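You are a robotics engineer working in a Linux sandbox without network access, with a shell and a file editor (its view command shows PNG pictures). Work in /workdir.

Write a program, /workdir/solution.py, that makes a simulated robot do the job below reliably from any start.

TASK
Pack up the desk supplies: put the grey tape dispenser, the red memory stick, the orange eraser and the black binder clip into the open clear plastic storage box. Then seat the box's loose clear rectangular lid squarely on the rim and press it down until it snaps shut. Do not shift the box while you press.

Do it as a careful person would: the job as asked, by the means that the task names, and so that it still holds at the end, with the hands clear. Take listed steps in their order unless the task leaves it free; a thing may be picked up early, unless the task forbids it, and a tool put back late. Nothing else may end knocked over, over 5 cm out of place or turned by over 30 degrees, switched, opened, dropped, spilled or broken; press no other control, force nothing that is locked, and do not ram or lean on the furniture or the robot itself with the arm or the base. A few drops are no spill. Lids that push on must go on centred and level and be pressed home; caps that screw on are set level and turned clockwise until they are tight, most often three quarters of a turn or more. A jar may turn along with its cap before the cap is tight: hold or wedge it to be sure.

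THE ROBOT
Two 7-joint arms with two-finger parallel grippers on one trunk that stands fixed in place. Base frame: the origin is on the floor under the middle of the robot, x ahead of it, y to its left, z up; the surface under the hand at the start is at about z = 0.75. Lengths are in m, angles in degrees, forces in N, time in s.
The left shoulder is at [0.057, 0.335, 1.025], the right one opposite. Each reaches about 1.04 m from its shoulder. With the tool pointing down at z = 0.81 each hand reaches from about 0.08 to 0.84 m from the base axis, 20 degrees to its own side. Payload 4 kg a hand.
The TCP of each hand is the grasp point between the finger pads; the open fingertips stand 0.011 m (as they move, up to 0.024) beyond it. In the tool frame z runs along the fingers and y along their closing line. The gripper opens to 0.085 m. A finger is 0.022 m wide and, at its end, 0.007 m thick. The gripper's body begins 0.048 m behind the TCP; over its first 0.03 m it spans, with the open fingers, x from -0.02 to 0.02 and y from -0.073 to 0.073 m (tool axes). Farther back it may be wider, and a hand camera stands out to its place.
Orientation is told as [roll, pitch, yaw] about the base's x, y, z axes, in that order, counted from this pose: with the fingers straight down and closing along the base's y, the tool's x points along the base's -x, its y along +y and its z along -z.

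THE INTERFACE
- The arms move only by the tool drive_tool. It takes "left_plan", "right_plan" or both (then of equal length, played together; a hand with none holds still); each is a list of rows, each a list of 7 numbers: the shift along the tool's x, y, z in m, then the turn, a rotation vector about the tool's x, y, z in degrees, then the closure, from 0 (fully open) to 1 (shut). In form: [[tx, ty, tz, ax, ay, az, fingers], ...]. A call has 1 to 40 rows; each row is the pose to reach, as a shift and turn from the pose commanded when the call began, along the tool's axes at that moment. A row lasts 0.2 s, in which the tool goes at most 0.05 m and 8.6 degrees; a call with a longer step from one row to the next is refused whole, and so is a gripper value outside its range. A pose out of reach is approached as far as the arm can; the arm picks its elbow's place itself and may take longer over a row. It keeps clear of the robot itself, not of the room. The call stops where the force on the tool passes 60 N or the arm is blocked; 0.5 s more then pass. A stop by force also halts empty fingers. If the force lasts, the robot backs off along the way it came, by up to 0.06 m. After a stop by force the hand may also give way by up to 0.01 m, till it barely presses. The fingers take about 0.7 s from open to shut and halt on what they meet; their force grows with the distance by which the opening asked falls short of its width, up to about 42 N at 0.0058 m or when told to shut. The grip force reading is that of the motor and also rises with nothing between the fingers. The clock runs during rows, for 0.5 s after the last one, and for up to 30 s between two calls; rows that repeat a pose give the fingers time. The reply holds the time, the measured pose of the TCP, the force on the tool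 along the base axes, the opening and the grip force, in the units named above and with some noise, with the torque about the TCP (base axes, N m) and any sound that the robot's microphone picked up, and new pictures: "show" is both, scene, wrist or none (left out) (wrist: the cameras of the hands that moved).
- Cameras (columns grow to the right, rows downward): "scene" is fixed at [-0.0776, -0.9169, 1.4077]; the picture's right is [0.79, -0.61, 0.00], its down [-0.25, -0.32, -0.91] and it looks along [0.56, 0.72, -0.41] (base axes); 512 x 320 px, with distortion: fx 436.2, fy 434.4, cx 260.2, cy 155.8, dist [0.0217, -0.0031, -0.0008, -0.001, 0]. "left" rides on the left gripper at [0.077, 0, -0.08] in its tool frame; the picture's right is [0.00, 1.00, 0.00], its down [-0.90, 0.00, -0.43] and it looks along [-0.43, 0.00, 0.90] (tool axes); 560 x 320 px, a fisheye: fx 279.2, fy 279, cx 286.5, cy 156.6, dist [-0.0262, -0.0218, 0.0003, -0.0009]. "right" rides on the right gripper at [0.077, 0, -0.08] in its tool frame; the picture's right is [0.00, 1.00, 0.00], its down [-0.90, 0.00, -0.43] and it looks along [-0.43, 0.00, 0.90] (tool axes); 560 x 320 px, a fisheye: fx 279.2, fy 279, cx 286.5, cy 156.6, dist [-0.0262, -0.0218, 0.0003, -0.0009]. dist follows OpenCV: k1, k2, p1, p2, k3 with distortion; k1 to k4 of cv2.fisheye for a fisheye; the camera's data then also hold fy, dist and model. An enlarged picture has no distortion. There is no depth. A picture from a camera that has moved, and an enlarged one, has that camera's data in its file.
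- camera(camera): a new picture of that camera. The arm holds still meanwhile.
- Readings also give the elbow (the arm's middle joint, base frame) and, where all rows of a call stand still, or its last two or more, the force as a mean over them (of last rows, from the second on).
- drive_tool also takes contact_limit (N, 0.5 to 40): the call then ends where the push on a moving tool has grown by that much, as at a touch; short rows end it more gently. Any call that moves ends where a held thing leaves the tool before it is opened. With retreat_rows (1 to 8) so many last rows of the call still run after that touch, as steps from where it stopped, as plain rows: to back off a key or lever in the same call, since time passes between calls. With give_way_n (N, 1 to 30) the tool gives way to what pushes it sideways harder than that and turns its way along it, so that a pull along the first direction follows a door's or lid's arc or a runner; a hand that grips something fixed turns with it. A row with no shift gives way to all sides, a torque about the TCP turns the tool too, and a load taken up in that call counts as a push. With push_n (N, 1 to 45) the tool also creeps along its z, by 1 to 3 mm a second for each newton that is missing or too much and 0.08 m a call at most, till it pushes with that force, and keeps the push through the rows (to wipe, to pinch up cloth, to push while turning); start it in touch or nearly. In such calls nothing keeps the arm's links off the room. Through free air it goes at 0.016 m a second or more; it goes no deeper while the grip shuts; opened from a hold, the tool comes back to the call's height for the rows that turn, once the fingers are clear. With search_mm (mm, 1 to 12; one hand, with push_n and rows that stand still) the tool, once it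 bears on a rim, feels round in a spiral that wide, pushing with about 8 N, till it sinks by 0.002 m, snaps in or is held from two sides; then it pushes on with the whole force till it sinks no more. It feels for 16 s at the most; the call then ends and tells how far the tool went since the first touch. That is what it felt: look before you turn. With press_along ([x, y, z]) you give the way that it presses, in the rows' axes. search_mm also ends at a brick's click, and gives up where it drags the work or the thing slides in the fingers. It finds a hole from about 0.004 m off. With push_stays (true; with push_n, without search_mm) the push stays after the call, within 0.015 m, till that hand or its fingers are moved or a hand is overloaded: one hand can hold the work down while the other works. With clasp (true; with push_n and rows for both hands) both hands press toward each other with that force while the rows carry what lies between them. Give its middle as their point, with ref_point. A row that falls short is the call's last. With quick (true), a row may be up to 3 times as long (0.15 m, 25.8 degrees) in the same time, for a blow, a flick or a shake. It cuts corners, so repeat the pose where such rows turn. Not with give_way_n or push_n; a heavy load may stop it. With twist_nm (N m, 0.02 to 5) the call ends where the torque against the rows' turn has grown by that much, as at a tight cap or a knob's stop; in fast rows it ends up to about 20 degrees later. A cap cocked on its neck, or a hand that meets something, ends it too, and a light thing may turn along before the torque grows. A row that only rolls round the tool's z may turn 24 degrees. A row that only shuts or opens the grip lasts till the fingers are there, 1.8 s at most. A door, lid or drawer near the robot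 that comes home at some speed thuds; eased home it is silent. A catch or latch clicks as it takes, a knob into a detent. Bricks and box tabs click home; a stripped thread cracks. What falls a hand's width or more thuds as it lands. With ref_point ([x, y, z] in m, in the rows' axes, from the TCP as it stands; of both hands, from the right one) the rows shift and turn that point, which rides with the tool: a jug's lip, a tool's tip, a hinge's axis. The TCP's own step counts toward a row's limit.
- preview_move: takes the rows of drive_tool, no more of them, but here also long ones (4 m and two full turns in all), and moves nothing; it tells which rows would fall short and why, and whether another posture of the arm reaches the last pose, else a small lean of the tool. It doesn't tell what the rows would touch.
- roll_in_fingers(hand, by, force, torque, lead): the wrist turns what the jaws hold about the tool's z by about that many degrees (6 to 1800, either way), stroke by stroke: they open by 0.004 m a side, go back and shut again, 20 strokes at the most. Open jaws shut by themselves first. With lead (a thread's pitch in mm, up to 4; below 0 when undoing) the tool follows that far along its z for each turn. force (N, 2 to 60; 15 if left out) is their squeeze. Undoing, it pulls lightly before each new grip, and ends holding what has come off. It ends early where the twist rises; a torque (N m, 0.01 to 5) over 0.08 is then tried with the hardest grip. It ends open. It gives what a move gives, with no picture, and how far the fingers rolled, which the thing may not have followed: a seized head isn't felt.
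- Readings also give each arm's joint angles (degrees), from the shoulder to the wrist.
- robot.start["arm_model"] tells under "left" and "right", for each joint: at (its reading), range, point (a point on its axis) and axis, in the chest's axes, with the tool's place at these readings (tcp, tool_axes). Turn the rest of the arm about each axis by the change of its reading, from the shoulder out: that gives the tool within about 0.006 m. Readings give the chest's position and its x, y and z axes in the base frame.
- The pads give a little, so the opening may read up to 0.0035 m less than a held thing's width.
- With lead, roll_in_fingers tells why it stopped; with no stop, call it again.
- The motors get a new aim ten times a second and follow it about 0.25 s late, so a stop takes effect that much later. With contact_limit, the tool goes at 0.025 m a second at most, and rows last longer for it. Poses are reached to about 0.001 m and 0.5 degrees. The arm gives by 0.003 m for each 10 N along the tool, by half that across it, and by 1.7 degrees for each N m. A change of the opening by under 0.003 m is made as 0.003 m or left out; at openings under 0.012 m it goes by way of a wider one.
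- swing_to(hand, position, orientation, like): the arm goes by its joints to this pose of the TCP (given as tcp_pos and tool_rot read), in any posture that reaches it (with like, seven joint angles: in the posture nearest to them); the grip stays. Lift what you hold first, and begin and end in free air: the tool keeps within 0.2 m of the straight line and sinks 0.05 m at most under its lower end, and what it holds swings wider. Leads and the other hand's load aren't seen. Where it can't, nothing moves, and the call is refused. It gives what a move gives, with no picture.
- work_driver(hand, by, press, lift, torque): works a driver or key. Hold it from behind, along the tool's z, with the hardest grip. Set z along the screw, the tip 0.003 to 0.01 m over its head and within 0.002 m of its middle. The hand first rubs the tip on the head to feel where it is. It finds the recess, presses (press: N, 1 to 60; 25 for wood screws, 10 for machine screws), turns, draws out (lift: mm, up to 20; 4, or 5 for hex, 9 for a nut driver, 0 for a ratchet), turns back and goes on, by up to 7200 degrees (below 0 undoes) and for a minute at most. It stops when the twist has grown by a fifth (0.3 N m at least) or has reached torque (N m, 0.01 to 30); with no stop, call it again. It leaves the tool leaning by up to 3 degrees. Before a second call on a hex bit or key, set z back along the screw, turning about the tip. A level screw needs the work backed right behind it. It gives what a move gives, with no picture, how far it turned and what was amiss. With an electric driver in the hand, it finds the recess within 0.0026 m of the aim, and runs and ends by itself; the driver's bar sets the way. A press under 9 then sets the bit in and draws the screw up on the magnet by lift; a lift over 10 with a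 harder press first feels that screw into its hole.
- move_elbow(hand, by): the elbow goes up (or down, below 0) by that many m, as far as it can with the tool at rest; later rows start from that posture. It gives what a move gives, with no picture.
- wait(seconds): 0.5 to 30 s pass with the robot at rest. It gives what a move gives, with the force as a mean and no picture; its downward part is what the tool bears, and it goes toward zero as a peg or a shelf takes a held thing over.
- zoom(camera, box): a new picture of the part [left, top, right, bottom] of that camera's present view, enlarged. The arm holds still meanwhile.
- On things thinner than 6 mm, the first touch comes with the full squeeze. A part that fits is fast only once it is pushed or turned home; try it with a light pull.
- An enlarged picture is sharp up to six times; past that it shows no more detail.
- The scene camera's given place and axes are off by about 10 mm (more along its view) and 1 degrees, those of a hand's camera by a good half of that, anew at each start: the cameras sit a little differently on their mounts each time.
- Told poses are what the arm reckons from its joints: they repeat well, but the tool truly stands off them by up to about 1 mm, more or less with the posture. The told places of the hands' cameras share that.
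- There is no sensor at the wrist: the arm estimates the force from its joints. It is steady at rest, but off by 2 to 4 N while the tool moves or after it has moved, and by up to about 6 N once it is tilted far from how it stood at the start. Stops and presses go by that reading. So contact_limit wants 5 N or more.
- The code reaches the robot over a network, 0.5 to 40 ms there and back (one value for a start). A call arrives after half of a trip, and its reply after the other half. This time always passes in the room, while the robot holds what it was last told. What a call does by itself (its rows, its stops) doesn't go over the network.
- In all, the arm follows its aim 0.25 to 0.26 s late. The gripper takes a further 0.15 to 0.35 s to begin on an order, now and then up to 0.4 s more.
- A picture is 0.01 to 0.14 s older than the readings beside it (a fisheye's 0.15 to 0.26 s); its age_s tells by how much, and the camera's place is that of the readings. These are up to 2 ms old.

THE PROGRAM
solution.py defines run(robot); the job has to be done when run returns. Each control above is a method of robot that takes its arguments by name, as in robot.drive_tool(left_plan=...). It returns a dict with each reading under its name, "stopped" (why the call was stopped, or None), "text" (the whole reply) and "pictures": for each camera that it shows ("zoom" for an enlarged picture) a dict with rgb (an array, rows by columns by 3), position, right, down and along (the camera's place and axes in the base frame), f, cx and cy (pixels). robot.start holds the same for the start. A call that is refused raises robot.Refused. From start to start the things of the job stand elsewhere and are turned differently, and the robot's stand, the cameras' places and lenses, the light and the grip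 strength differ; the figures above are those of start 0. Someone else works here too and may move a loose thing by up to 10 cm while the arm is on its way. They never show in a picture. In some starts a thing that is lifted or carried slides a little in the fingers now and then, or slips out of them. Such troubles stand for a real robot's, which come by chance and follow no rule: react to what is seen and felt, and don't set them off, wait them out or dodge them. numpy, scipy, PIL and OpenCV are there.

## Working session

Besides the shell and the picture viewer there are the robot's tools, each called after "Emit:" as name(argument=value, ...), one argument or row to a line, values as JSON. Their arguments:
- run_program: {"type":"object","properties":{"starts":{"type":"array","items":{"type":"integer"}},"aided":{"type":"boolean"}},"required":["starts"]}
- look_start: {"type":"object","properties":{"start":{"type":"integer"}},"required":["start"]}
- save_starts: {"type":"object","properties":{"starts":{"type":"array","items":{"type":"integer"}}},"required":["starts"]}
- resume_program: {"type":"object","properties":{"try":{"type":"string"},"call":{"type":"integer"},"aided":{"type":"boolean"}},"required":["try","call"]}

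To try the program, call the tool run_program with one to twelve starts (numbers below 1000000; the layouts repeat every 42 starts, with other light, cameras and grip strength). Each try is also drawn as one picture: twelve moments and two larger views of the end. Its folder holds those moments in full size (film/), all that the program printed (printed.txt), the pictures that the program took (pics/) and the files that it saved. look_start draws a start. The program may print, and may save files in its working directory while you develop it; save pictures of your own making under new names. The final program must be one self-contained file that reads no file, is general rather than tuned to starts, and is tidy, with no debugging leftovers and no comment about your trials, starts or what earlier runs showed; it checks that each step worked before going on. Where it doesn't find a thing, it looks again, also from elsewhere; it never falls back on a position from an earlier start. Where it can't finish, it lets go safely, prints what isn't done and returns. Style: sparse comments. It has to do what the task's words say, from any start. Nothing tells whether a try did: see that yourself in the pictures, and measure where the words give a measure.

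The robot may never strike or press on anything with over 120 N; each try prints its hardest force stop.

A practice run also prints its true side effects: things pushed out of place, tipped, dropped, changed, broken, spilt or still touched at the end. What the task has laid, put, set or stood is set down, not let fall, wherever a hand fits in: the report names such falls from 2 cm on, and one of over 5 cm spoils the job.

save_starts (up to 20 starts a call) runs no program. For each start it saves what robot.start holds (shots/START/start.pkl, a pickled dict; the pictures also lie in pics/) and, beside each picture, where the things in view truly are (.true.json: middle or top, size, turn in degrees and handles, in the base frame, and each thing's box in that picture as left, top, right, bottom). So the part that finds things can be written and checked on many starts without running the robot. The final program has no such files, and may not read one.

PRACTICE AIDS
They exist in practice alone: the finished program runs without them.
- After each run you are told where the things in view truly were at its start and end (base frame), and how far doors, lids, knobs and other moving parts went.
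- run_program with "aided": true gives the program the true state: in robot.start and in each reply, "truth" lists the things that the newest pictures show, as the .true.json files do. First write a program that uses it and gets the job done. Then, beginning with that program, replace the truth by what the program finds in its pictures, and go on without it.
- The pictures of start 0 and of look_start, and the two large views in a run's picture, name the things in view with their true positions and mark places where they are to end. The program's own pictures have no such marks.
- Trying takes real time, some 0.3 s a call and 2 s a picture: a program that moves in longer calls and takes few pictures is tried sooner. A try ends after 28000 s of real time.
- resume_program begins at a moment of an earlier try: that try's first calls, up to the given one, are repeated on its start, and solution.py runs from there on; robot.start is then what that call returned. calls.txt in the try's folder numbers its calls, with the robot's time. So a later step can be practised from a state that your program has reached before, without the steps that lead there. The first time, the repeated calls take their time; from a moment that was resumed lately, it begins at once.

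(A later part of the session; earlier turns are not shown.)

```bash
cd /workdir; ls; ls src dev; wc -l src/*.py; cat dev/build.py
```

```text
dev
final_v1.py
final_v2.py
final_v3.py
final_v4.py
final_v5.py
pics
runs
shots
solution.py
src
src_bak039
src_bak047
src_bak053
src_bak054
src_bak066
src_bak075
start0
viz
dev:
build.py
cam.py
common.py
crop.py
data.py
debug.py
ends.py
exp.py
exp_roll.py
exp_search.py
exp_seat.py
exp_survey.py
hm.py
hm2.py
ih1.py
ih2.py
ih3.py
ih4.py
ih5.py
inhand.py
jstat.py
jt.py
layouts.py
lg.py
lib.py
mont.py
mounts.pkl
moved.py
o1.py
o2.py
o3.py
o4.py
odd.py
pics.py
room.py
room2.py
scene.py
seat.py
shiftp.py
shifts.json
slides.py
sub.py
summ.py
t1.py
t2.py
t3.py
t4.py
t41.py
t_B.py
t_N.py
t_S.py
t_S2.py
t_cal.py
t_items.py
t_lay.py
t_lid.py
t_lid2.py
t_plan.py
t_plan2.py
t_plan3.py
t_rack.py
t_rack2.py
t_reg.py
t_surv.py
t_surv2.py
t_tape.py
tile.py
v1.py
x_crash.py
x_diag.py
x_f0.py
x_f1.py
x_grip.py
x_press.py
x_prev.py
x_probe.py
x_room.py
x_short.py
x_show.py
x_slide.py
x_wound.py

src:
a_geom.py
b_motion.py
c_things.py
d_vision.py
e_plan.py
f_lid.py
g_site.py
h_pack.py
i_close.py
z_run.py
  103 src/a_geom.py
   93 src/b_motion.py
  110 src/c_things.py
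  357 src/d_vision.py
  227 src/e_plan.py
  150 src/f_lid.py
  231 src/g_site.py
  208 src/h_pack.py
  204 src/i_close.py
   21 src/z_run.py
 1704 total
import sys,os,re
src=''.join(open('/workdir/src/'+f).read() for f in sorted(os.listdir('/workdir/src')) if f.endswith('.py'))
if sys.argv[1]=='final':
    src=''.join(l for l in src.splitlines(True) if not re.match(r'\s*note\(',l))
else:
    src+=open('/workdir/dev/debug.py').read()
    for f in sys.argv[2:]: src+=open(f).read()
src=re.sub(r'\n+(# -{20})',r'\n\n\n\1',src)
compile(src,'solution.py','exec')
open('/workdir/solution.py','w').write(src); print(len(src.splitlines()),'lines')
```

```bash
cd /workdir; cat src/a_geom.py src/b_motion.py src/c_things.py
```

```text
"""Packs four desk supplies into the storage box and snaps its lid shut.

Everything is found with the hand cameras. Each supply is gripped, set down in the box and looked for there;
the lid is carried between both hands, squared on the rim by touch and pressed until the snap is heard."""
from collections import namedtuple
from itertools import product

import cv2
import numpy as np
from scipy import ndimage
from scipy.optimize import least_squares
from scipy.spatial.transform import Rotation

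DESK = 0.750
UP = np.array([0.0, 0.0, 1.0])
DOWN_POSE = np.diag([-1.0, 1.0, -1.0])
HANDS = ("left", "right")
SIDE = {"left": 1, "right": -1}
SHOULDER = {"left": np.array([0.057, 0.335, 1.025]), "right": np.array([0.057, -0.335, 1.025])}
UPPER_ARM, FOREARM, HAND_LENGTH = 0.421, 0.314, 0.310
CAMERA_AT = np.array([0.077, 0.0, -0.08])
CAMERA_PITCH = 25.5
READY_JOINTS = (-25, 15, 0, 85, 0, 55, 0)
FULL_OPENING, PAD_HALF_WIDTH = 0.085, 0.011


# ---------------------------------------------------------------- geometry

def wrap(angle, period=360):
    return (angle + period / 2) % period - period / 2


def turn(vector):
    return Rotation.from_rotvec(vector, degrees=True).as_matrix()


def turn_z(angle):
    return turn(np.multiply.outer(angle, UP))


def heading(angle):
    a = np.radians(angle)
    return np.stack([np.cos(a), np.sin(a), np.zeros_like(a)], -1)


def bearing(vector):
    return np.degrees(np.arctan2(vector[..., 1], vector[..., 0]))


def point(xy, z):
    return np.array([xy[0], xy[1], z])


def leaning(lean, toward):
    """The turn that swings downward fingers by `lean` toward the bearing `toward`."""
    return turn(-np.asarray(lean)[..., None] * heading(np.asarray(toward) + 90.0))


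def attitude(facing, lean=0.0, toward=0.0):
    """Tool axes with the camera on the side `facing` and the fingers leaning."""
    return leaning(lean, toward) @ turn_z(np.asarray(facing) + 180.0) @ DOWN_POSE


def from_rpy(rpy):
    return Rotation.from_euler("xyz", rpy, degrees=True).as_matrix() @ DOWN_POSE


def to_rpy(axes):
    return Rotation.from_matrix(axes @ DOWN_POSE).as_euler("xyz", degrees=True)


def tilt_and_facing(hand, place, axes):
    """Splits tool axes into a tilt vector and a facing unwrapped about the arm's bearing."""
    normal = np.cross(-UP, axes[:, 2])
    sine = np.linalg.norm(normal)
    tilt = normal / max(sine, 1e-9) * np.degrees(np.arctan2(sine, -axes[2, 2]))
    arm = bearing(place - HAND_LENGTH * axes[:, 2] - SHOULDER[hand])
    return tilt, arm + wrap(bearing(turn(-tilt) @ axes[:, 0]) - arm)


def reach_margin(hand, place, axes, stretch=0.715):
    """How comfortably (m, below 0: not at all) the arm takes these poses with its elbow up."""
    fingers = axes[..., 2]
    wrist = place - HAND_LENGTH * fingers - SHOULDER[hand]
    span = np.linalg.norm(wrist, axis=-1)
    along = wrist / span[..., None]
    rise = UP - along * along[..., 2:]
    rise /= np.linalg.norm(rise, axis=-1, keepdims=True)
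    cosine = np.clip((UPPER_ARM ** 2 + span ** 2 - FOREARM ** 2) / (2 * UPPER_ARM * span), -1, 1)[..., None]
    forearm = wrist - UPPER_ARM * (cosine * along + np.sqrt(1 - cosine ** 2) * rise)
    forearm /= np.linalg.norm(forearm, axis=-1, keepdims=True)

    def angle(a, b):
        size = np.linalg.norm(a, axis=-1) * np.linalg.norm(b, axis=-1) + 1e-9
        return np.degrees(np.arccos(np.clip((a * b).sum(-1) / size, -1, 1)))

    hinge = np.cross(forearm, fingers)
    bend = angle(forearm, fingers)
    twist = angle(hinge, np.cross(UP, along))
    roll = angle(hinge, -axes[..., 1])
    slack = np.minimum.reduce([bend - 15, 108 - bend, 115 - twist, 148 - roll])
    return np.minimum.reduce([stretch - span, span - 0.33, slack * 0.002])



# ---------------------------------------------------------------- arms

def between(hand, start, end, step=0.045, spin=8.0, rows=None):
    """Evenly spaced poses up to `end`; the turn never goes round behind the wrist."""
    (tilt0, facing0), (tilt1, facing1) = tilt_and_facing(hand, *start), tilt_and_facing(hand, *end)
    sweep = np.hypot(np.linalg.norm(tilt1 - tilt0), facing1 - facing0) * 1.1
    rows = rows or int(max(np.linalg.norm(end[0] - start[0]) / step, sweep / spin)) + 1
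    t = np.arange(1, rows + 1)[:, None] / rows
    axes = turn(tilt0 + (tilt1 - tilt0) * t) @ attitude(facing0 + (facing1 - facing0) * t[:, 0])
    return list(zip(start[0] + (end[0] - start[0]) * t, axes))


class Arms:
    """Cartesian moves in the base frame on top of the robot's relative rows."""

    def __init__(self, robot):
        self.robot = robot
        self.reply = robot.start
        self.closure = {hand: 0.0 for hand in HANDS}
        self.aim = {hand: self.pose(hand) for hand in HANDS}
        self.snapped = self.lost = False

    def pose(self, hand):
        return np.array(self.reply[hand + "_tcp_pos"]), from_rpy(self.reply[hand + "_tool_rot"])

    def width(self, hand):
        return self.reply[hand + "_width"]

    def force(self, hand):
        return np.array(self.reply[hand + "_ft_force"])

    def holds(self, hand):
        return not self.lost and self.width(hand) > (1 - self.closure[hand]) * FULL_OPENING + 0.002

    def leans_back(self, hand):
        return self.reply[hand + "_joint angles"][1] < 0

    def rows(self, hand, poses):
        start, start_axes = self.aim[hand]
        return [[*map(float, start_axes.T @ (place - start)),
                 *map(float, Rotation.from_matrix(start_axes.T @ axes).as_rotvec(degrees=True)),
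                 float(self.closure[hand])] for place, axes in poses]

    def plans(self, paths):
        return {hand + "_plan": self.rows(hand, poses) for hand, poses in paths.items()}

    def would_reach(self, paths):
        return "fall short" not in self.robot.preview_move(**self.plans(paths))["text"]

    def order(self, control, **arguments):
        """Calls a control; False if the robot refused, stopped or fell short."""
        try:
            self.reply = control(**arguments)
        except self.robot.Refused as refusal:
            print("Refused:", refusal)
            return False
        self.snapped |= "snap" in self.reply["text"]
        self.lost |= "left the tool" in self.reply["text"]
        return not self.reply["stopped"] and "out of reach" not in self.reply["text"]

    def play(self, paths, rest=0, **options):
        """Plays the hands' paths together; False if they didn't get to the end."""
        paths = {hand: poses + poses[-1:] * rest for hand, poses in paths.items()}
        count = len(next(iter(paths.values())))
        size = 40 if count <= 40 else 30
        for first in range(0, count, size):
            parts = {hand: poses[first:first + size] for hand, poses in paths.items()}
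            halted = not self.order(self.robot.drive_tool, **self.plans(parts), **options)
            for hand, poses in parts.items():
                self.aim[hand] = self.pose(hand) if halted else poses[-1]
            if halted:
                return False
        return True

    def move(self, hand, place, axes=None, step=0.045, **options):
        end = place, self.aim[hand][1] if axes is None else axes
        return self.play({hand: between(hand, self.aim[hand], end, step)}, **options)

    def move_both(self, poses, step=0.045, **options):
        rows = max(len(between(hand, self.aim[hand], pose, step)) for hand, pose in poses.items())
        return self.play({hand: between(hand, self.aim[hand], pose, rows=rows) for hand, pose in poses.items()}, **options)

    def set_fingers(self, hand, width):
        self.closure[hand] = 1 - width / FULL_OPENING
        self.play({hand: [self.aim[hand]]}, rest=1)

    def swing(self, hand, place, axes):
        arrived = self.order(self.robot.swing_to, hand=hand, position=[float(v) for v in place],
                             orientation=[float(v) for v in to_rpy(axes)], like=list(READY_JOINTS))
        self.aim[hand] = self.pose(hand)
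        return arrived

# ---------------------------------------------------------------- things and the hand's shape

class Thing:
    """A rounded block standing on a level surface; `yaw` is the bearing of its length."""

    def __init__(self, name, size, corner=0.0, xy=(0.0, 0.0), yaw=0.0, foot=DESK):
        self.name, self.size, self.corner = name, np.array(size), corner
        self.xy, self.yaw, self.foot = np.array(xy[:2], float), float(yaw), foot

    def at(self, xy, yaw, foot=None):
        return Thing(self.name, self.size, self.corner, xy, yaw, self.foot if foot is None else foot)

    @property
    def top(self):
        return self.foot + self.size[2]

    @property
    def centre(self):
        return point(self.xy, self.foot + self.size[2] / 2)

    def outside(self, points):
        """Signed distance from the footprint."""
        c, s = np.cos(np.radians(self.yaw)).item(), np.sin(np.radians(self.yaw)).item()
        x, y = points[..., 0] - float(self.xy[0]), points[..., 1] - float(self.xy[1])
        u = abs(c * x + s * y) - float(self.size[0] / 2 - self.corner)
        v = abs(c * y - s * x) - float(self.size[1] / 2 - self.corner)
        return np.sqrt(np.maximum(u, 0) ** 2 + np.maximum(v, 0) ** 2) + np.minimum(np.maximum(u, v), 0) - self.corner

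    def gap(self, points):
        return np.maximum(self.outside(points), points[..., 2] - float(self.top))

    def outline(self, spacing):
        """Points round the footprint, from its middle and unturned, with their outward normals."""
        half = self.size[:2] / 2 - self.corner
        points, normals = [], []
        for side in range(4):
            normal, along = heading(90.0 * side), heading(90.0 * side + 90)
            out, run = half[side % 2], half[1 - side % 2]
            for t in np.linspace(-run, run, int(2 * run / spacing) + 2):
                points.append((out + self.corner) * normal + t * along)
                normals.append(normal)
            for angle in np.linspace(0, 90, int(1.57 * self.corner / spacing) + 2)[1:-1]:
                normals.append(heading(90.0 * side + angle))
                points.append(out * normal + run * along + self.corner * normals[-1])
        return np.array(points), np.array(normals)

    def shell(self, spacing=0.02):
        ring = self.outline(spacing)[0]
        return np.vstack([ring - UP * self.size[2] / 2, ring + UP * self.size[2] / 2])


BOX = Thing("storage box", (0.228, 0.154, 0.102), 0.022)
LID = Thing("lid", (0.236, 0.162, 0.010), 0.026)
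TAPE = Thing("tape dispenser", (0.150, 0.058, 0.072), 0.004)
STICK = Thing("memory stick", (0.065, 0.019, 0.011))
ERASER = Thing("eraser", (0.062, 0.022, 0.012))
CLIP = Thing("binder clip", (0.053, 0.032, 0.017))
BOX_WALL, BOX_TAPER, BOX_FLOOR = 0.003, 0.005, DESK + 0.004


def blocks(item):
    """The item's shape; the dispenser is a low base with a cutter, a hump and a roll on it."""
    if item.name != TAPE.name:
        return [item]
    return [Thing(item.name, size, 0.003, item.centre + ahead * heading(item.yaw), item.yaw, item.foot)
            for ahead, size in ((0.0, (0.150, 0.058, 0.037)), (-0.063, (0.024, 0.058, 0.060)),
                                (0.034, (0.056, 0.058, 0.054)), (-0.004, (0.130, 0.022, 0.072)))]


def finger_angle(width):
    return np.arccos((width / 2 - 0.0057) / 0.0575) - 0.8716


def fingertip(width):
    """How far the fingertips stand beyond the TCP."""
    angle = finger_angle(width)
    return 0.037 * np.sin(angle) + 0.044 * np.cos(angle) - 0.033


def hand_parts(width):
    """The gripper's fingers, links and camera as convex point sets in the tool frame."""
    angle, tip, pad = finger_angle(width), fingertip(width), width / 2
    knee = (pad + 0.0255, tip - 0.051)
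    crank = (0.0306 + 0.0315 * np.cos(angle) + 0.0038 * np.sin(angle),
             0.0315 * np.sin(angle) - 0.0038 * np.cos(angle) - 0.0835)
    chains = [[(0.011, pad, tip - 0.037), (0.011, pad, tip), (0.011, pad + 0.007, tip), (0.009, pad + 0.0135, tip - 0.009),
               (0.011, pad + 0.0135, tip - 0.037)],
              [(0.0195, pad + 0.006, tip - 0.039), (0.015, knee[0] + 0.005, knee[1] + 0.005),
               (0.015, knee[0] + 0.0065, knee[1]), (0.015, crank[0] + 0.0065, crank[1]),
               (0.015, crank[0] + 0.004, crank[1] - 0.006), (0.02, 0.03, -0.092), (0.02, 0.015, -0.075),
               (0.0195, pad, tip - 0.045)]]
    parts = []
    for chain in map(np.array, chains):
        edge = np.vstack([np.linspace(a, b, int(np.linalg.norm(b - a) / 0.011) + 1, endpoint=False)
                          for a, b in zip(chain, np.roll(chain, -1, 0))])
        parts += [np.vstack([edge * (1, side, 1), edge * (-1, side, 1)]) for side in (1, -1)]
    for xs, ys, zs in (((-0.02, 0.02), (-0.03, 0, 0.03), (-0.049, -0.06, -0.072)),
                       ((0.064, 0.081, 0.098), (-0.014, 0.014), (-0.084, -0.1, -0.116)),
                       ((-0.054, -0.04), (-0.015, 0.015), (-0.085, -0.103, -0.121)),
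                       ((0.045, 0.079), (-0.046, 0, 0.046), (-0.137, -0.168))):
        parts.append(np.array([(x, y, z) for x in xs for y in ys for z in zs]))
    rings = ((0.03, -0.083), (0.0375, -0.095), (0.0375, -0.11), (0.0375, -0.125), (0.046, -0.14), (0.046, -0.17))
    parts.append(np.vstack([radius * heading(np.arange(0.0, 360, 30)) + UP * z for radius, z in rings]))
    return parts


def hand_points(width):
    return np.vstack(hand_parts(width))
```

```bash
cd /workdir; cat src/d_vision.py
```

```text
# ---------------------------------------------------------------- seeing

class View:
    """A hand camera's picture; `mount` (shift, then turn) corrects the camera's told place."""

    def __init__(self, picture, mount, hidden=()):
        self.picture, self.mount, self.hidden = picture, np.array(mount), hidden
        self.told_axes = np.array([picture["right"], picture["down"], picture["along"]], float).T
        self.told_place = np.array(picture["position"], float)
        self.focal = np.array([picture["f"], picture.get("fy", picture["f"])])
        self.middle = np.array([picture["cx"], picture["cy"]])
        self.angles = np.linspace(0, 1.25, 2000)
        self.radii = self.angles * (1 + sum(k * self.angles ** (2 * i + 2) for i, k in enumerate(picture["dist"])))
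        rgb = np.asarray(picture["rgb"])
        rows, columns = np.indices(rgb.shape[:2])
        blind = (np.hypot(columns - self.middle[0], rows - self.middle[1]) > 0.93 * self.focal[0]).astype(np.uint8)
        for part in hidden:
            ahead = part[(part - self.told_place) @ self.told_axes[:, 2] > 0.02]
            if len(ahead) > 2:
                cv2.fillConvexPoly(blind, cv2.convexHull(self.project(ahead).astype(np.int32)), 1)
        margin = 9 if self.mount.any() else 31
        blind = cv2.dilate(blind, np.ones((margin, margin), np.uint8)) > 0
        self.colour = np.log(rgb.astype(np.float32) + 6)
        self.colour -= self.desk_colour(self.colour[~blind])
        self.colour[blind] = np.nan

    @staticmethod
    def desk_colour(pixels):
        light = pixels[pixels[:, 1] > np.percentile(pixels[:, 1], 80) - 0.5]
        warmth = light[:, 0] - light[:, 2]
        low, high = np.percentile(warmth, (45, 90))
        return np.median(light[(warmth >= low) & (warmth <= high)], 0)

    def without(self, thing):
        return View(self.picture, self.mount, [*self.hidden, thing.shell() @ turn_z(thing.yaw).T + thing.centre])

    def camera(self, mount=None):
        mount = self.mount if mount is None else mount
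        return self.told_place + self.told_axes @ mount[:3], self.told_axes @ turn(mount[3:])

    def project(self, points):
        place, axes = self.camera()
        local = (points - place) @ axes
        off = np.hypot(local[..., 0], local[..., 1]) + 1e-12
        radius = np.interp(np.arctan2(off, local[..., 2]), self.angles, self.radii, right=3.0)
        return local[..., :2] * (radius / off)[..., None] * self.focal + self.middle

    def on_level(self, pixels, z, mount=None):
        place, axes = self.camera(mount)
        flat = (pixels - self.middle) / self.focal
        radius = np.linalg.norm(flat, axis=-1, keepdims=True) + 1e-12
        angle = np.interp(radius, self.radii, self.angles)
        rays = np.concatenate([flat / radius * np.sin(angle), np.cos(angle)], -1) @ axes.T
        return place + rays * ((z - place[2]) / rays[..., 2])[..., None]

    def sample(self, points):
        """Log colours relative to the desk's at a 2-d array of points; NaN where nothing is seen."""
        pixels = self.project(points).astype(np.float32)
        return cv2.remap(self.colour, pixels, None, cv2.INTER_LINEAR, borderValue=(np.nan,) * 3)


def grid(centre, half, step, z, yaw=0.0):
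    """Points on a level, indexed [along the yaw, across it]."""
    u, v = (np.arange(-round(h / step), round(h / step) + 1) * step for h in np.broadcast_to(half, 2))
    return point(centre, z) + u[:, None, None] * heading(yaw) + v[None, :, None] * heading(yaw + 90.0)


def plastic(colour):
    """Rises where the bluish clear plastic covers what lies behind it."""
    return colour[..., 2] - 0.5 * colour[..., 0]


def search_outline(view, shape, centre, half, step=0.005):
    """The pose within `half` of `centre` at which the shape's outline stands out most."""
    border = int(0.16 / step)
    levels = [grid(centre, np.add(half, border * step), step, z) for z in (shape.top, shape.foot)]
    images = [plastic(view.sample(level)) for level in levels]
    inner = levels[0][border:-border, border:-border]
    to_camera = (view.camera()[0] - inner).astype(np.float32)

    def shifted(image, offset):
        i, j = border + np.rint(offset[:2] / step).astype(int)
        return image[i:i + inner.shape[0], j:j + inner.shape[1]]

    best, found = -1.0, None
    for yaw in range(0, 180, 3):
        points, normals = (part @ turn_z(float(yaw)).T for part in shape.outline(0.022))
        score = np.zeros(inner.shape[:2], np.float32)
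        for spot, normal in zip(points, normals):
            steps = [shifted(image, spot - (0.006 + inset) * normal) - shifted(image, spot + (0.006 - inset) * normal)
                     for image, inset in zip(images, (0.0, BOX_TAPER * (shape.name == BOX.name)))]
            beyond = to_camera @ normal.astype(np.float32) > spot @ normal
            score += np.nan_to_num(np.clip(np.where(beyond, steps[1], steps[0]), -0.04, 0.08))
        if score.max() > best:
            best, found = score.max(), shape.at(inner.reshape(-1, 3)[score.argmax()], yaw)
    return found


def outline_edges(view, thing, swell, reach):
    """Pixels and heights of the edge found within `reach` of the swollen outline, and how many were sought."""
    points, normals = (part @ turn_z(thing.yaw).T for part in thing.outline(0.007))
    points += point(thing.xy, thing.top)
    count = len(points)
    beyond = ((view.camera()[0] - points) * normals).sum(1) > -0.005
    if thing.name == BOX.name:
        points, normals = points[~beyond], normals[~beyond]
    else:
        points[:, 2] -= np.where(beyond, thing.size[2], 0.001)
    pixel = (view.camera()[0][2] - thing.top) / view.focal[0]
    offsets = swell + np.arange(-reach - 3 * pixel, reach + 3 * pixel, pixel / 3)
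    lines = points[:, None] + offsets[:, None] * normals[:, None]
    tangents = np.cross(UP, normals)[:, None]
    profiles = np.mean([plastic(view.sample(lines + t * tangents)) for t in np.linspace(-0.003, 0.003, 5)], 0)
    slopes = -ndimage.gaussian_filter1d(profiles, 3.0, axis=1, order=1, mode="nearest", truncate=3.0)[:, 8:-8] * 7.5
    seen = np.isfinite(slopes).all(1)
    slopes, points, normals = slopes[seen], points[seen], normals[seen]
    peak = slopes.argmax(1)
    inner = np.clip(peak, 1, slopes.shape[1] - 2)
    before, top, after = (slopes[np.arange(len(peak)), inner + k] for k in (-1, 0, 1))
    clear = (peak == inner) & (top > 0.025)
    shift = offsets[8 + inner] + pixel / 3 * 0.5 * (after - before) / np.maximum(2 * top - before - after, 1e-9)
    edge = (points + shift[:, None] * normals)[clear]
    return view.project(edge), edge[:, 2], count


def fit_outline(views, thing, calibrate=False):
    """Refines the thing's pose on its edges in the views, and if asked the camera's mount as well.

    Returns the thing and the share of its outline that was found where it should be."""
    swell = 0.0
    for reach in (0.016, 0.008, 0.004, 0.003):
        edges = [outline_edges(view, thing, swell / 1000, reach) for view in views]
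        if sum(len(heights) for _, heights, _ in edges) < 20:
            return thing, 0.0
        mount = views[0].mount

        def misfit(values):
            trial = thing.at(values[:2] / 1000, values[2])
            trial_mount = np.append(values[4:7] / 1000, values[7:]) if calibrate else None
            gaps = [trial.outside(view.on_level(pixels, heights, trial_mount)) * 1000 - values[3]
                    for view, (pixels, heights, _) in zip(views, edges)]
            return np.concatenate(gaps + [values[3:] * (0.5, 0.1, 0.1, 0.1, 1, 1, 1)[:len(values) - 3]])

        start = [*thing.xy * 1000, thing.yaw, swell] + ([*mount[:3] * 1000, *mount[3:]] if calibrate else [])
        fit = least_squares(misfit, start, loss="cauchy", f_scale=reach * 150, x_scale="jac", max_nfev=30)
        thing, swell = thing.at(fit.x[:2] / 1000, fit.x[2]), fit.x[3]
        for view in views if calibrate else ():
            view.mount = np.append(fit.x[4:7] / 1000, fit.x[7:])
    return thing, float((abs(fit.fun) < 1.0).sum() / sum(count for _, _, count in edges))


def redness(colour):
    return colour[..., 0] - colour[..., 1]


def yellowness(colour):
    return colour[..., 1] - colour[..., 2]


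def desk_like(colour):
    return (abs(redness(colour)) < 0.12) & (abs(yellowness(colour) + 0.01) < 0.12) & (colour[..., 1] > -0.65)


def patch_masks(kind, colour, step):
    """Masks that may hold the small item's telling patch of colour."""
    red, yellow, light = redness(colour), yellowness(colour), colour[..., 1]
    if kind.name == STICK.name:
        return [(red > level) & (yellow < 0.08) for level in (0.5, 0.32)]
    if kind.name == ERASER.name:
        return [(red > level) & (yellow > 0.1) for level in (0.33, 0.22)]
    around = cv2.morphologyEx(np.nan_to_num(light, nan=-3), cv2.MORPH_CLOSE, np.ones((int(0.045 / step),) * 2, np.uint8))
    return [(light < around - level) & (red < 0.2) for level in (0.95, 0.75, 0.55)]


# The patch at each small item's rear end: its longer and shorter side, and the height it is seen at.
PATCH = {STICK.name: (0.051, 0.019, 0.009), ERASER.name: (0.038, 0.022, 0.010), CLIP.name: (0.032, 0.020, 0.012)}


def find_patches(view, kind, centre, half, step):
    length, width, height = PATCH[kind.name]
    crosswise = kind.name == CLIP.name
    level = grid(centre, half, step, DESK + height)
    colour = cv2.GaussianBlur(view.sample(level), None, 0.0008 / step)
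    unseen, on_desk = np.isnan(colour[..., 0]), desk_like(colour)
    for mask in patch_masks(kind, colour, step):
        mask = cv2.morphologyEx(mask.astype(np.uint8), cv2.MORPH_CLOSE, np.ones((3, 3), np.uint8))
        for contour in cv2.findContours(mask, cv2.RETR_EXTERNAL, cv2.CHAIN_APPROX_NONE)[0]:
            if not 0.3 < cv2.contourArea(contour) * step ** 2 / (length * width) < 2.6:
                continue
            blob = cv2.drawContours(np.zeros_like(mask), [contour], 0, 1, -1)
            spots = level[blob > 0][:, :2]
            spread, directions = np.linalg.eigh(np.cov(spots.T))
            sizes = np.sqrt(12 * spread[::-1])
            ring = cv2.dilate(blob, np.ones((2 * int(0.012 / step) + 1,) * 2, np.uint8)) > blob
            misfit = abs(np.log(sizes / (length, np.clip(sizes[1], kind.size[2], width))))
            filled = len(spots) * step ** 2 / sizes.prod()
            badness = 2 * misfit[0] + 0.8 * misfit[1] + 2 * abs(1 - filled) + 2 * unseen[ring].mean()
            if crosswise:
                inside = colour[blob > 0]
                badness += (1.5 * max(0.0, 0.8 - on_desk[ring].mean()) + 5 * max(0.0, np.median(redness(inside)) + 0.02)
                            + 2 * max(0.0, np.median(inside[:, 1]) + 0.8))
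            if badness < 1:
                xy, yaw = spots.mean(0), bearing(directions[:, 1 - crosswise])
                own = sizes[1] if crosswise else length + 0.001
                yaw += 180 * (end_detail(view, xy, yaw + 180, own) > end_detail(view, xy, yaw, own))
                rear = xy - own / 2 * heading(yaw)[:2]
                if crosswise:
                    rear, yaw, contrast = fit_clip_back(view, rear, yaw)
                    badness = 0.6 * badness + max(0.0, 0.9 - contrast)
                yield kind.at(rear + kind.size[0] / 2 * heading(yaw)[:2], yaw, DESK), badness


def fit_clip_back(view, rear, yaw):
    """The nearby pose in which the edges of the clip's back are sharpest; a gleam on its top doesn't upset them."""
    half = CLIP.size[1] / 2
    edges = np.array([(0, y, 0, -1, 0, 0) for y in np.linspace(0.002 - half, half - 0.002, 10)]
                     + [(x, side * half, 0, 0, side, 0) for x in np.linspace(0.002, 0.013, 4) for side in (1, -1)])
    centres = grid(rear, 0.007, 0.001, DESK + 0.014).reshape(-1, 1, 3)
    inset = 2 * (view.camera()[0][2] - DESK) / view.focal[0]
    fits = []
    for angle in yaw + np.arange(-36.0, 37.0, 2.0):
        outer, inner = (view.sample(centres + (edges[:, :3] + k * edges[:, 3:]) @ turn_z(angle).T)[..., 1]
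                        for k in (inset, -inset))
        contrast = np.tanh(np.nan_to_num(outer - inner) / 0.6).mean(1)
        fits.append((centres[contrast.argmax(), 0, :2], angle, contrast.max()))
    return max(fits, key=lambda fit: fit[2])


def end_detail(view, xy, yaw, length):
    """How much fine detail (a plug, a bare end, handles) lies just beyond one end of a patch."""
    beyond = grid(xy + (length / 2 + 0.009) * heading(yaw)[:2], (0.004, 0.016), 0.001, DESK + 0.007, yaw)
    return np.sort(np.nan_to_num(abs(np.diff(view.sample(beyond)[..., 1].mean(0), 2))))[-8:].mean()


def mean_under(window, image):
    return cv2.filter2D(image, -1, (window / window.sum()).astype(np.float32), borderType=cv2.BORDER_CONSTANT)


def find_dispenser(view, centre, half, step, yaws):
    """The best match of a yellow strip of tape, part of which may glare white, in a bluish grey frame."""
    level = grid(centre, np.add(half, 0.08), step, DESK + 0.058)
    colour = view.sample(level)
    yellow = np.nan_to_num(np.clip(yellowness(colour), -0.2, 0.28) * (redness(colour) < 0.15))
    tape = np.where(colour[..., 2] > 0.4, np.float32(0.2), yellow)
    window = grid((0, 0), 0.085, step, 0.0)
    matches = []
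    for yaw in yaws:
        body, strip = (Thing("", size, yaw=yaw).outside(window) for size in ((0.142, 0.055, 0), (0.120, 0.019, 0)))
        parts = ((tape, strip < 0), (yellow.clip(0), strip < 0),
                 (np.maximum(yellow, tape - 0.2), (body < 0) & (strip > 0.003)), (yellow, (body > 0) & (body < 0.008)))
        strip, tint, frame, beyond = (mean_under(part, image) for image, part in parts)
        match = np.minimum.reduce([(strip - 1.3 * frame + 0.3 * beyond) / 0.38, strip / 0.16, tint / 0.12])
        matches.append((TAPE.at(level.reshape(-1, 3)[match.argmax()], yaw), match.max()))
    item, match = max(matches, key=lambda found: found[1])
    return item, max(0.0, 0.8 - match) / 0.5


def find_item(view, kind, centre, half, step):
    """Sightings of the item within `half` of `centre`, each with how badly it matches (0 to 1), best first."""
    if kind.name == TAPE.name:
        item, _ = find_dispenser(view, centre, half, 0.003, np.arange(0.0, 180, 6))
        item, badness = find_dispenser(view, item.xy, 0.01, step, item.yaw + np.arange(-5.0, 5.1, 1))
        light = np.nan_to_num(view.sample(grid(item.xy, (0.04, 0.02), 0.002, DESK + 0.048, item.yaw))[..., 1], nan=-0.7)
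        beside_strip = light[:, [0, 1, 2, -3, -2, -1]]
        to_dark_hub = item.yaw + 180 * (beside_strip[:11].mean() < beside_strip[-11:].mean())
        found = [(item.at(item.xy + 0.004 * heading(to_dark_hub)[:2], to_dark_hub), badness)]
    else:
        found = find_patches(view, kind, centre, half, step)
    return sorted((sighting for sighting in found if sighting[1] < 1), key=lambda sighting: sighting[1])


def lies_as_seen(view, item):
    """From close by: whether the item's patch, or the nearer end of the dispenser's strip, is in its place."""
    if item.name == TAPE.name:
        outward = item.yaw + 180 * ((view.camera()[0] - item.centre) @ heading(item.yaw) < 0)
        end = grid(item.centre + 0.066 * heading(outward), (0.014, 0.002), 0.002, item.foot + 0.058, outward)
        yellow = yellowness(view.sample(end)).mean(1)
        return (yellow[:-3] - yellow[3:] > 0.22).any()
    length, _, height = PATCH[item.name]
    behind = (item.size[0] - (0.012 if item.name == CLIP.name else length)) / 2
    colour = view.sample(grid(item.centre - behind * heading(item.yaw), 0.007, 0.001, item.foot + height, item.yaw))
    return (colour[..., 1] < -0.9 if item.name == CLIP.name else redness(colour) > 0.08).mean() > 0.12


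def rise_between(before, after, item, most):
    """How far the dispenser has come up from one view to the other."""
    top = grid(item.centre, item.size[:2] / 2 - 0.006, 0.002, item.foot + 0.055, item.yaw)
    rises = np.linspace(0, most, 10)
    change = np.array([after.sample(top + rise * UP) - before.sample(top) for rise in rises])
    seen = np.isfinite(change).all((0, 3))
    note('rise', seen.sum(), change[:, seen].std(1).sum(1))
    return rises[change[:, seen].std(1).sum(1).argmin()] if seen.any() else most


def find_front_edge(view):
    """How far ahead the desk begins on the robot's left."""
    level = grid((0.5, 0.28), (0.14, 0.2), 0.004, DESK)
    warm = view.sample(level)[..., 0]
    steps = np.nan_to_num(np.clip(warm[4:] - warm[:-4], -0.3, 0.3)).sum(1)
    return level[2 + abs(steps).argmax(), 0, 0]


class Clutter(Thing):
    """Other things on the desk, as a map of the distance to them."""

    STEP = 0.004

    def __init__(self, level, mask, height):
        super().__init__("clutter", (0.0, 0.0, height), xy=level[0, 0])
        self.distance = np.ones(mask.shape, np.float32)
        if mask.any():
            self.distance[:] = (ndimage.distance_transform_edt(~mask) - ndimage.distance_transform_edt(mask)) * self.STEP

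    def outside(self, points):
        i, j = (np.clip(((points[..., k] - float(self.xy[k])) / self.STEP + 0.5).astype(int), 0, self.distance.shape[k] - 1)
                for k in (0, 1))
        return self.distance[i, j]


def without_specks(mask, size):
    return cv2.morphologyEx(mask.astype(np.uint8), cv2.MORPH_OPEN, np.ones((size, size), np.uint8))


def find_tall_clutter(view, front_edge, front_height=0.102, back_height=0.29):
    """Large dark things such as a file rack, which is low at its front and tall behind.

    Its walls mirror the desk, so the dark patch may begin only at their upper edges."""
    level = grid((0.75, -0.1), (0.45, 0.7), Clutter.STEP, DESK)
    light, camera = view.sample(level)[..., 1], view.camera()[0] - level[0, 0]
    dark = (light < -1.0) & (level[..., 0] > front_edge + 0.05)
    dark = without_specks(cv2.morphologyEx(without_specks(dark, 3), cv2.MORPH_CLOSE, np.ones((3, 3), np.uint8)), 13)
    mask = np.zeros_like(dark)
    for contour in cv2.findContours(dark, cv2.RETR_EXTERNAL, cv2.CHAIN_APPROX_NONE)[0]:
        if cv2.contourArea(contour) * Clutter.STEP ** 2 > 0.01:
            nearer = np.rint(contour - (contour - camera[1::-1] / Clutter.STEP) * front_height / camera[2]).astype(np.int32)
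            hull = cv2.convexHull(np.vstack([contour, nearer]))
            walls = cv2.fillConvexPoly(np.zeros_like(dark), hull, 1) & (light < -0.4)
            cv2.fillConvexPoly(mask, cv2.convexHull(cv2.findNonZero(without_specks(walls, 5))), 1)
    depth = level[..., 0] - level[..., 0][mask > 0].min(initial=9.0)
    return [Clutter(level, mask > 0, front_height), Clutter(level, (mask > 0) & (depth > 0.11), back_height)]


def find_low_clutter(view, front_edge, lid, known):
    """Whatever else lies on the lid's side of the desk."""
    level = grid((0.7, 0.25), (0.45, 0.65), Clutter.STEP, DESK)
    colour = view.sample(level)
    mask = (yellowness(colour) < -0.13) | (colour[..., 1] < -0.7)
    mask &= (level[..., 0] > front_edge + 0.015) & (level[..., 1] > lid.xy[1])
    camera = view.camera()[0]
    for thing in known:
        for z in thing.foot, thing.top:
            mask &= thing.outside(camera + (level - camera) * (camera[2] - z) / (camera[2] - DESK)) > 0.02
    patches = ndimage.label(without_specks(mask, 2))[0]
    larger_than_items = np.bincount(patches.ravel()) * Clutter.STEP ** 2 > 0.0018
    return Clutter(level, (patches > 0) & larger_than_items[patches], 0.09)
```

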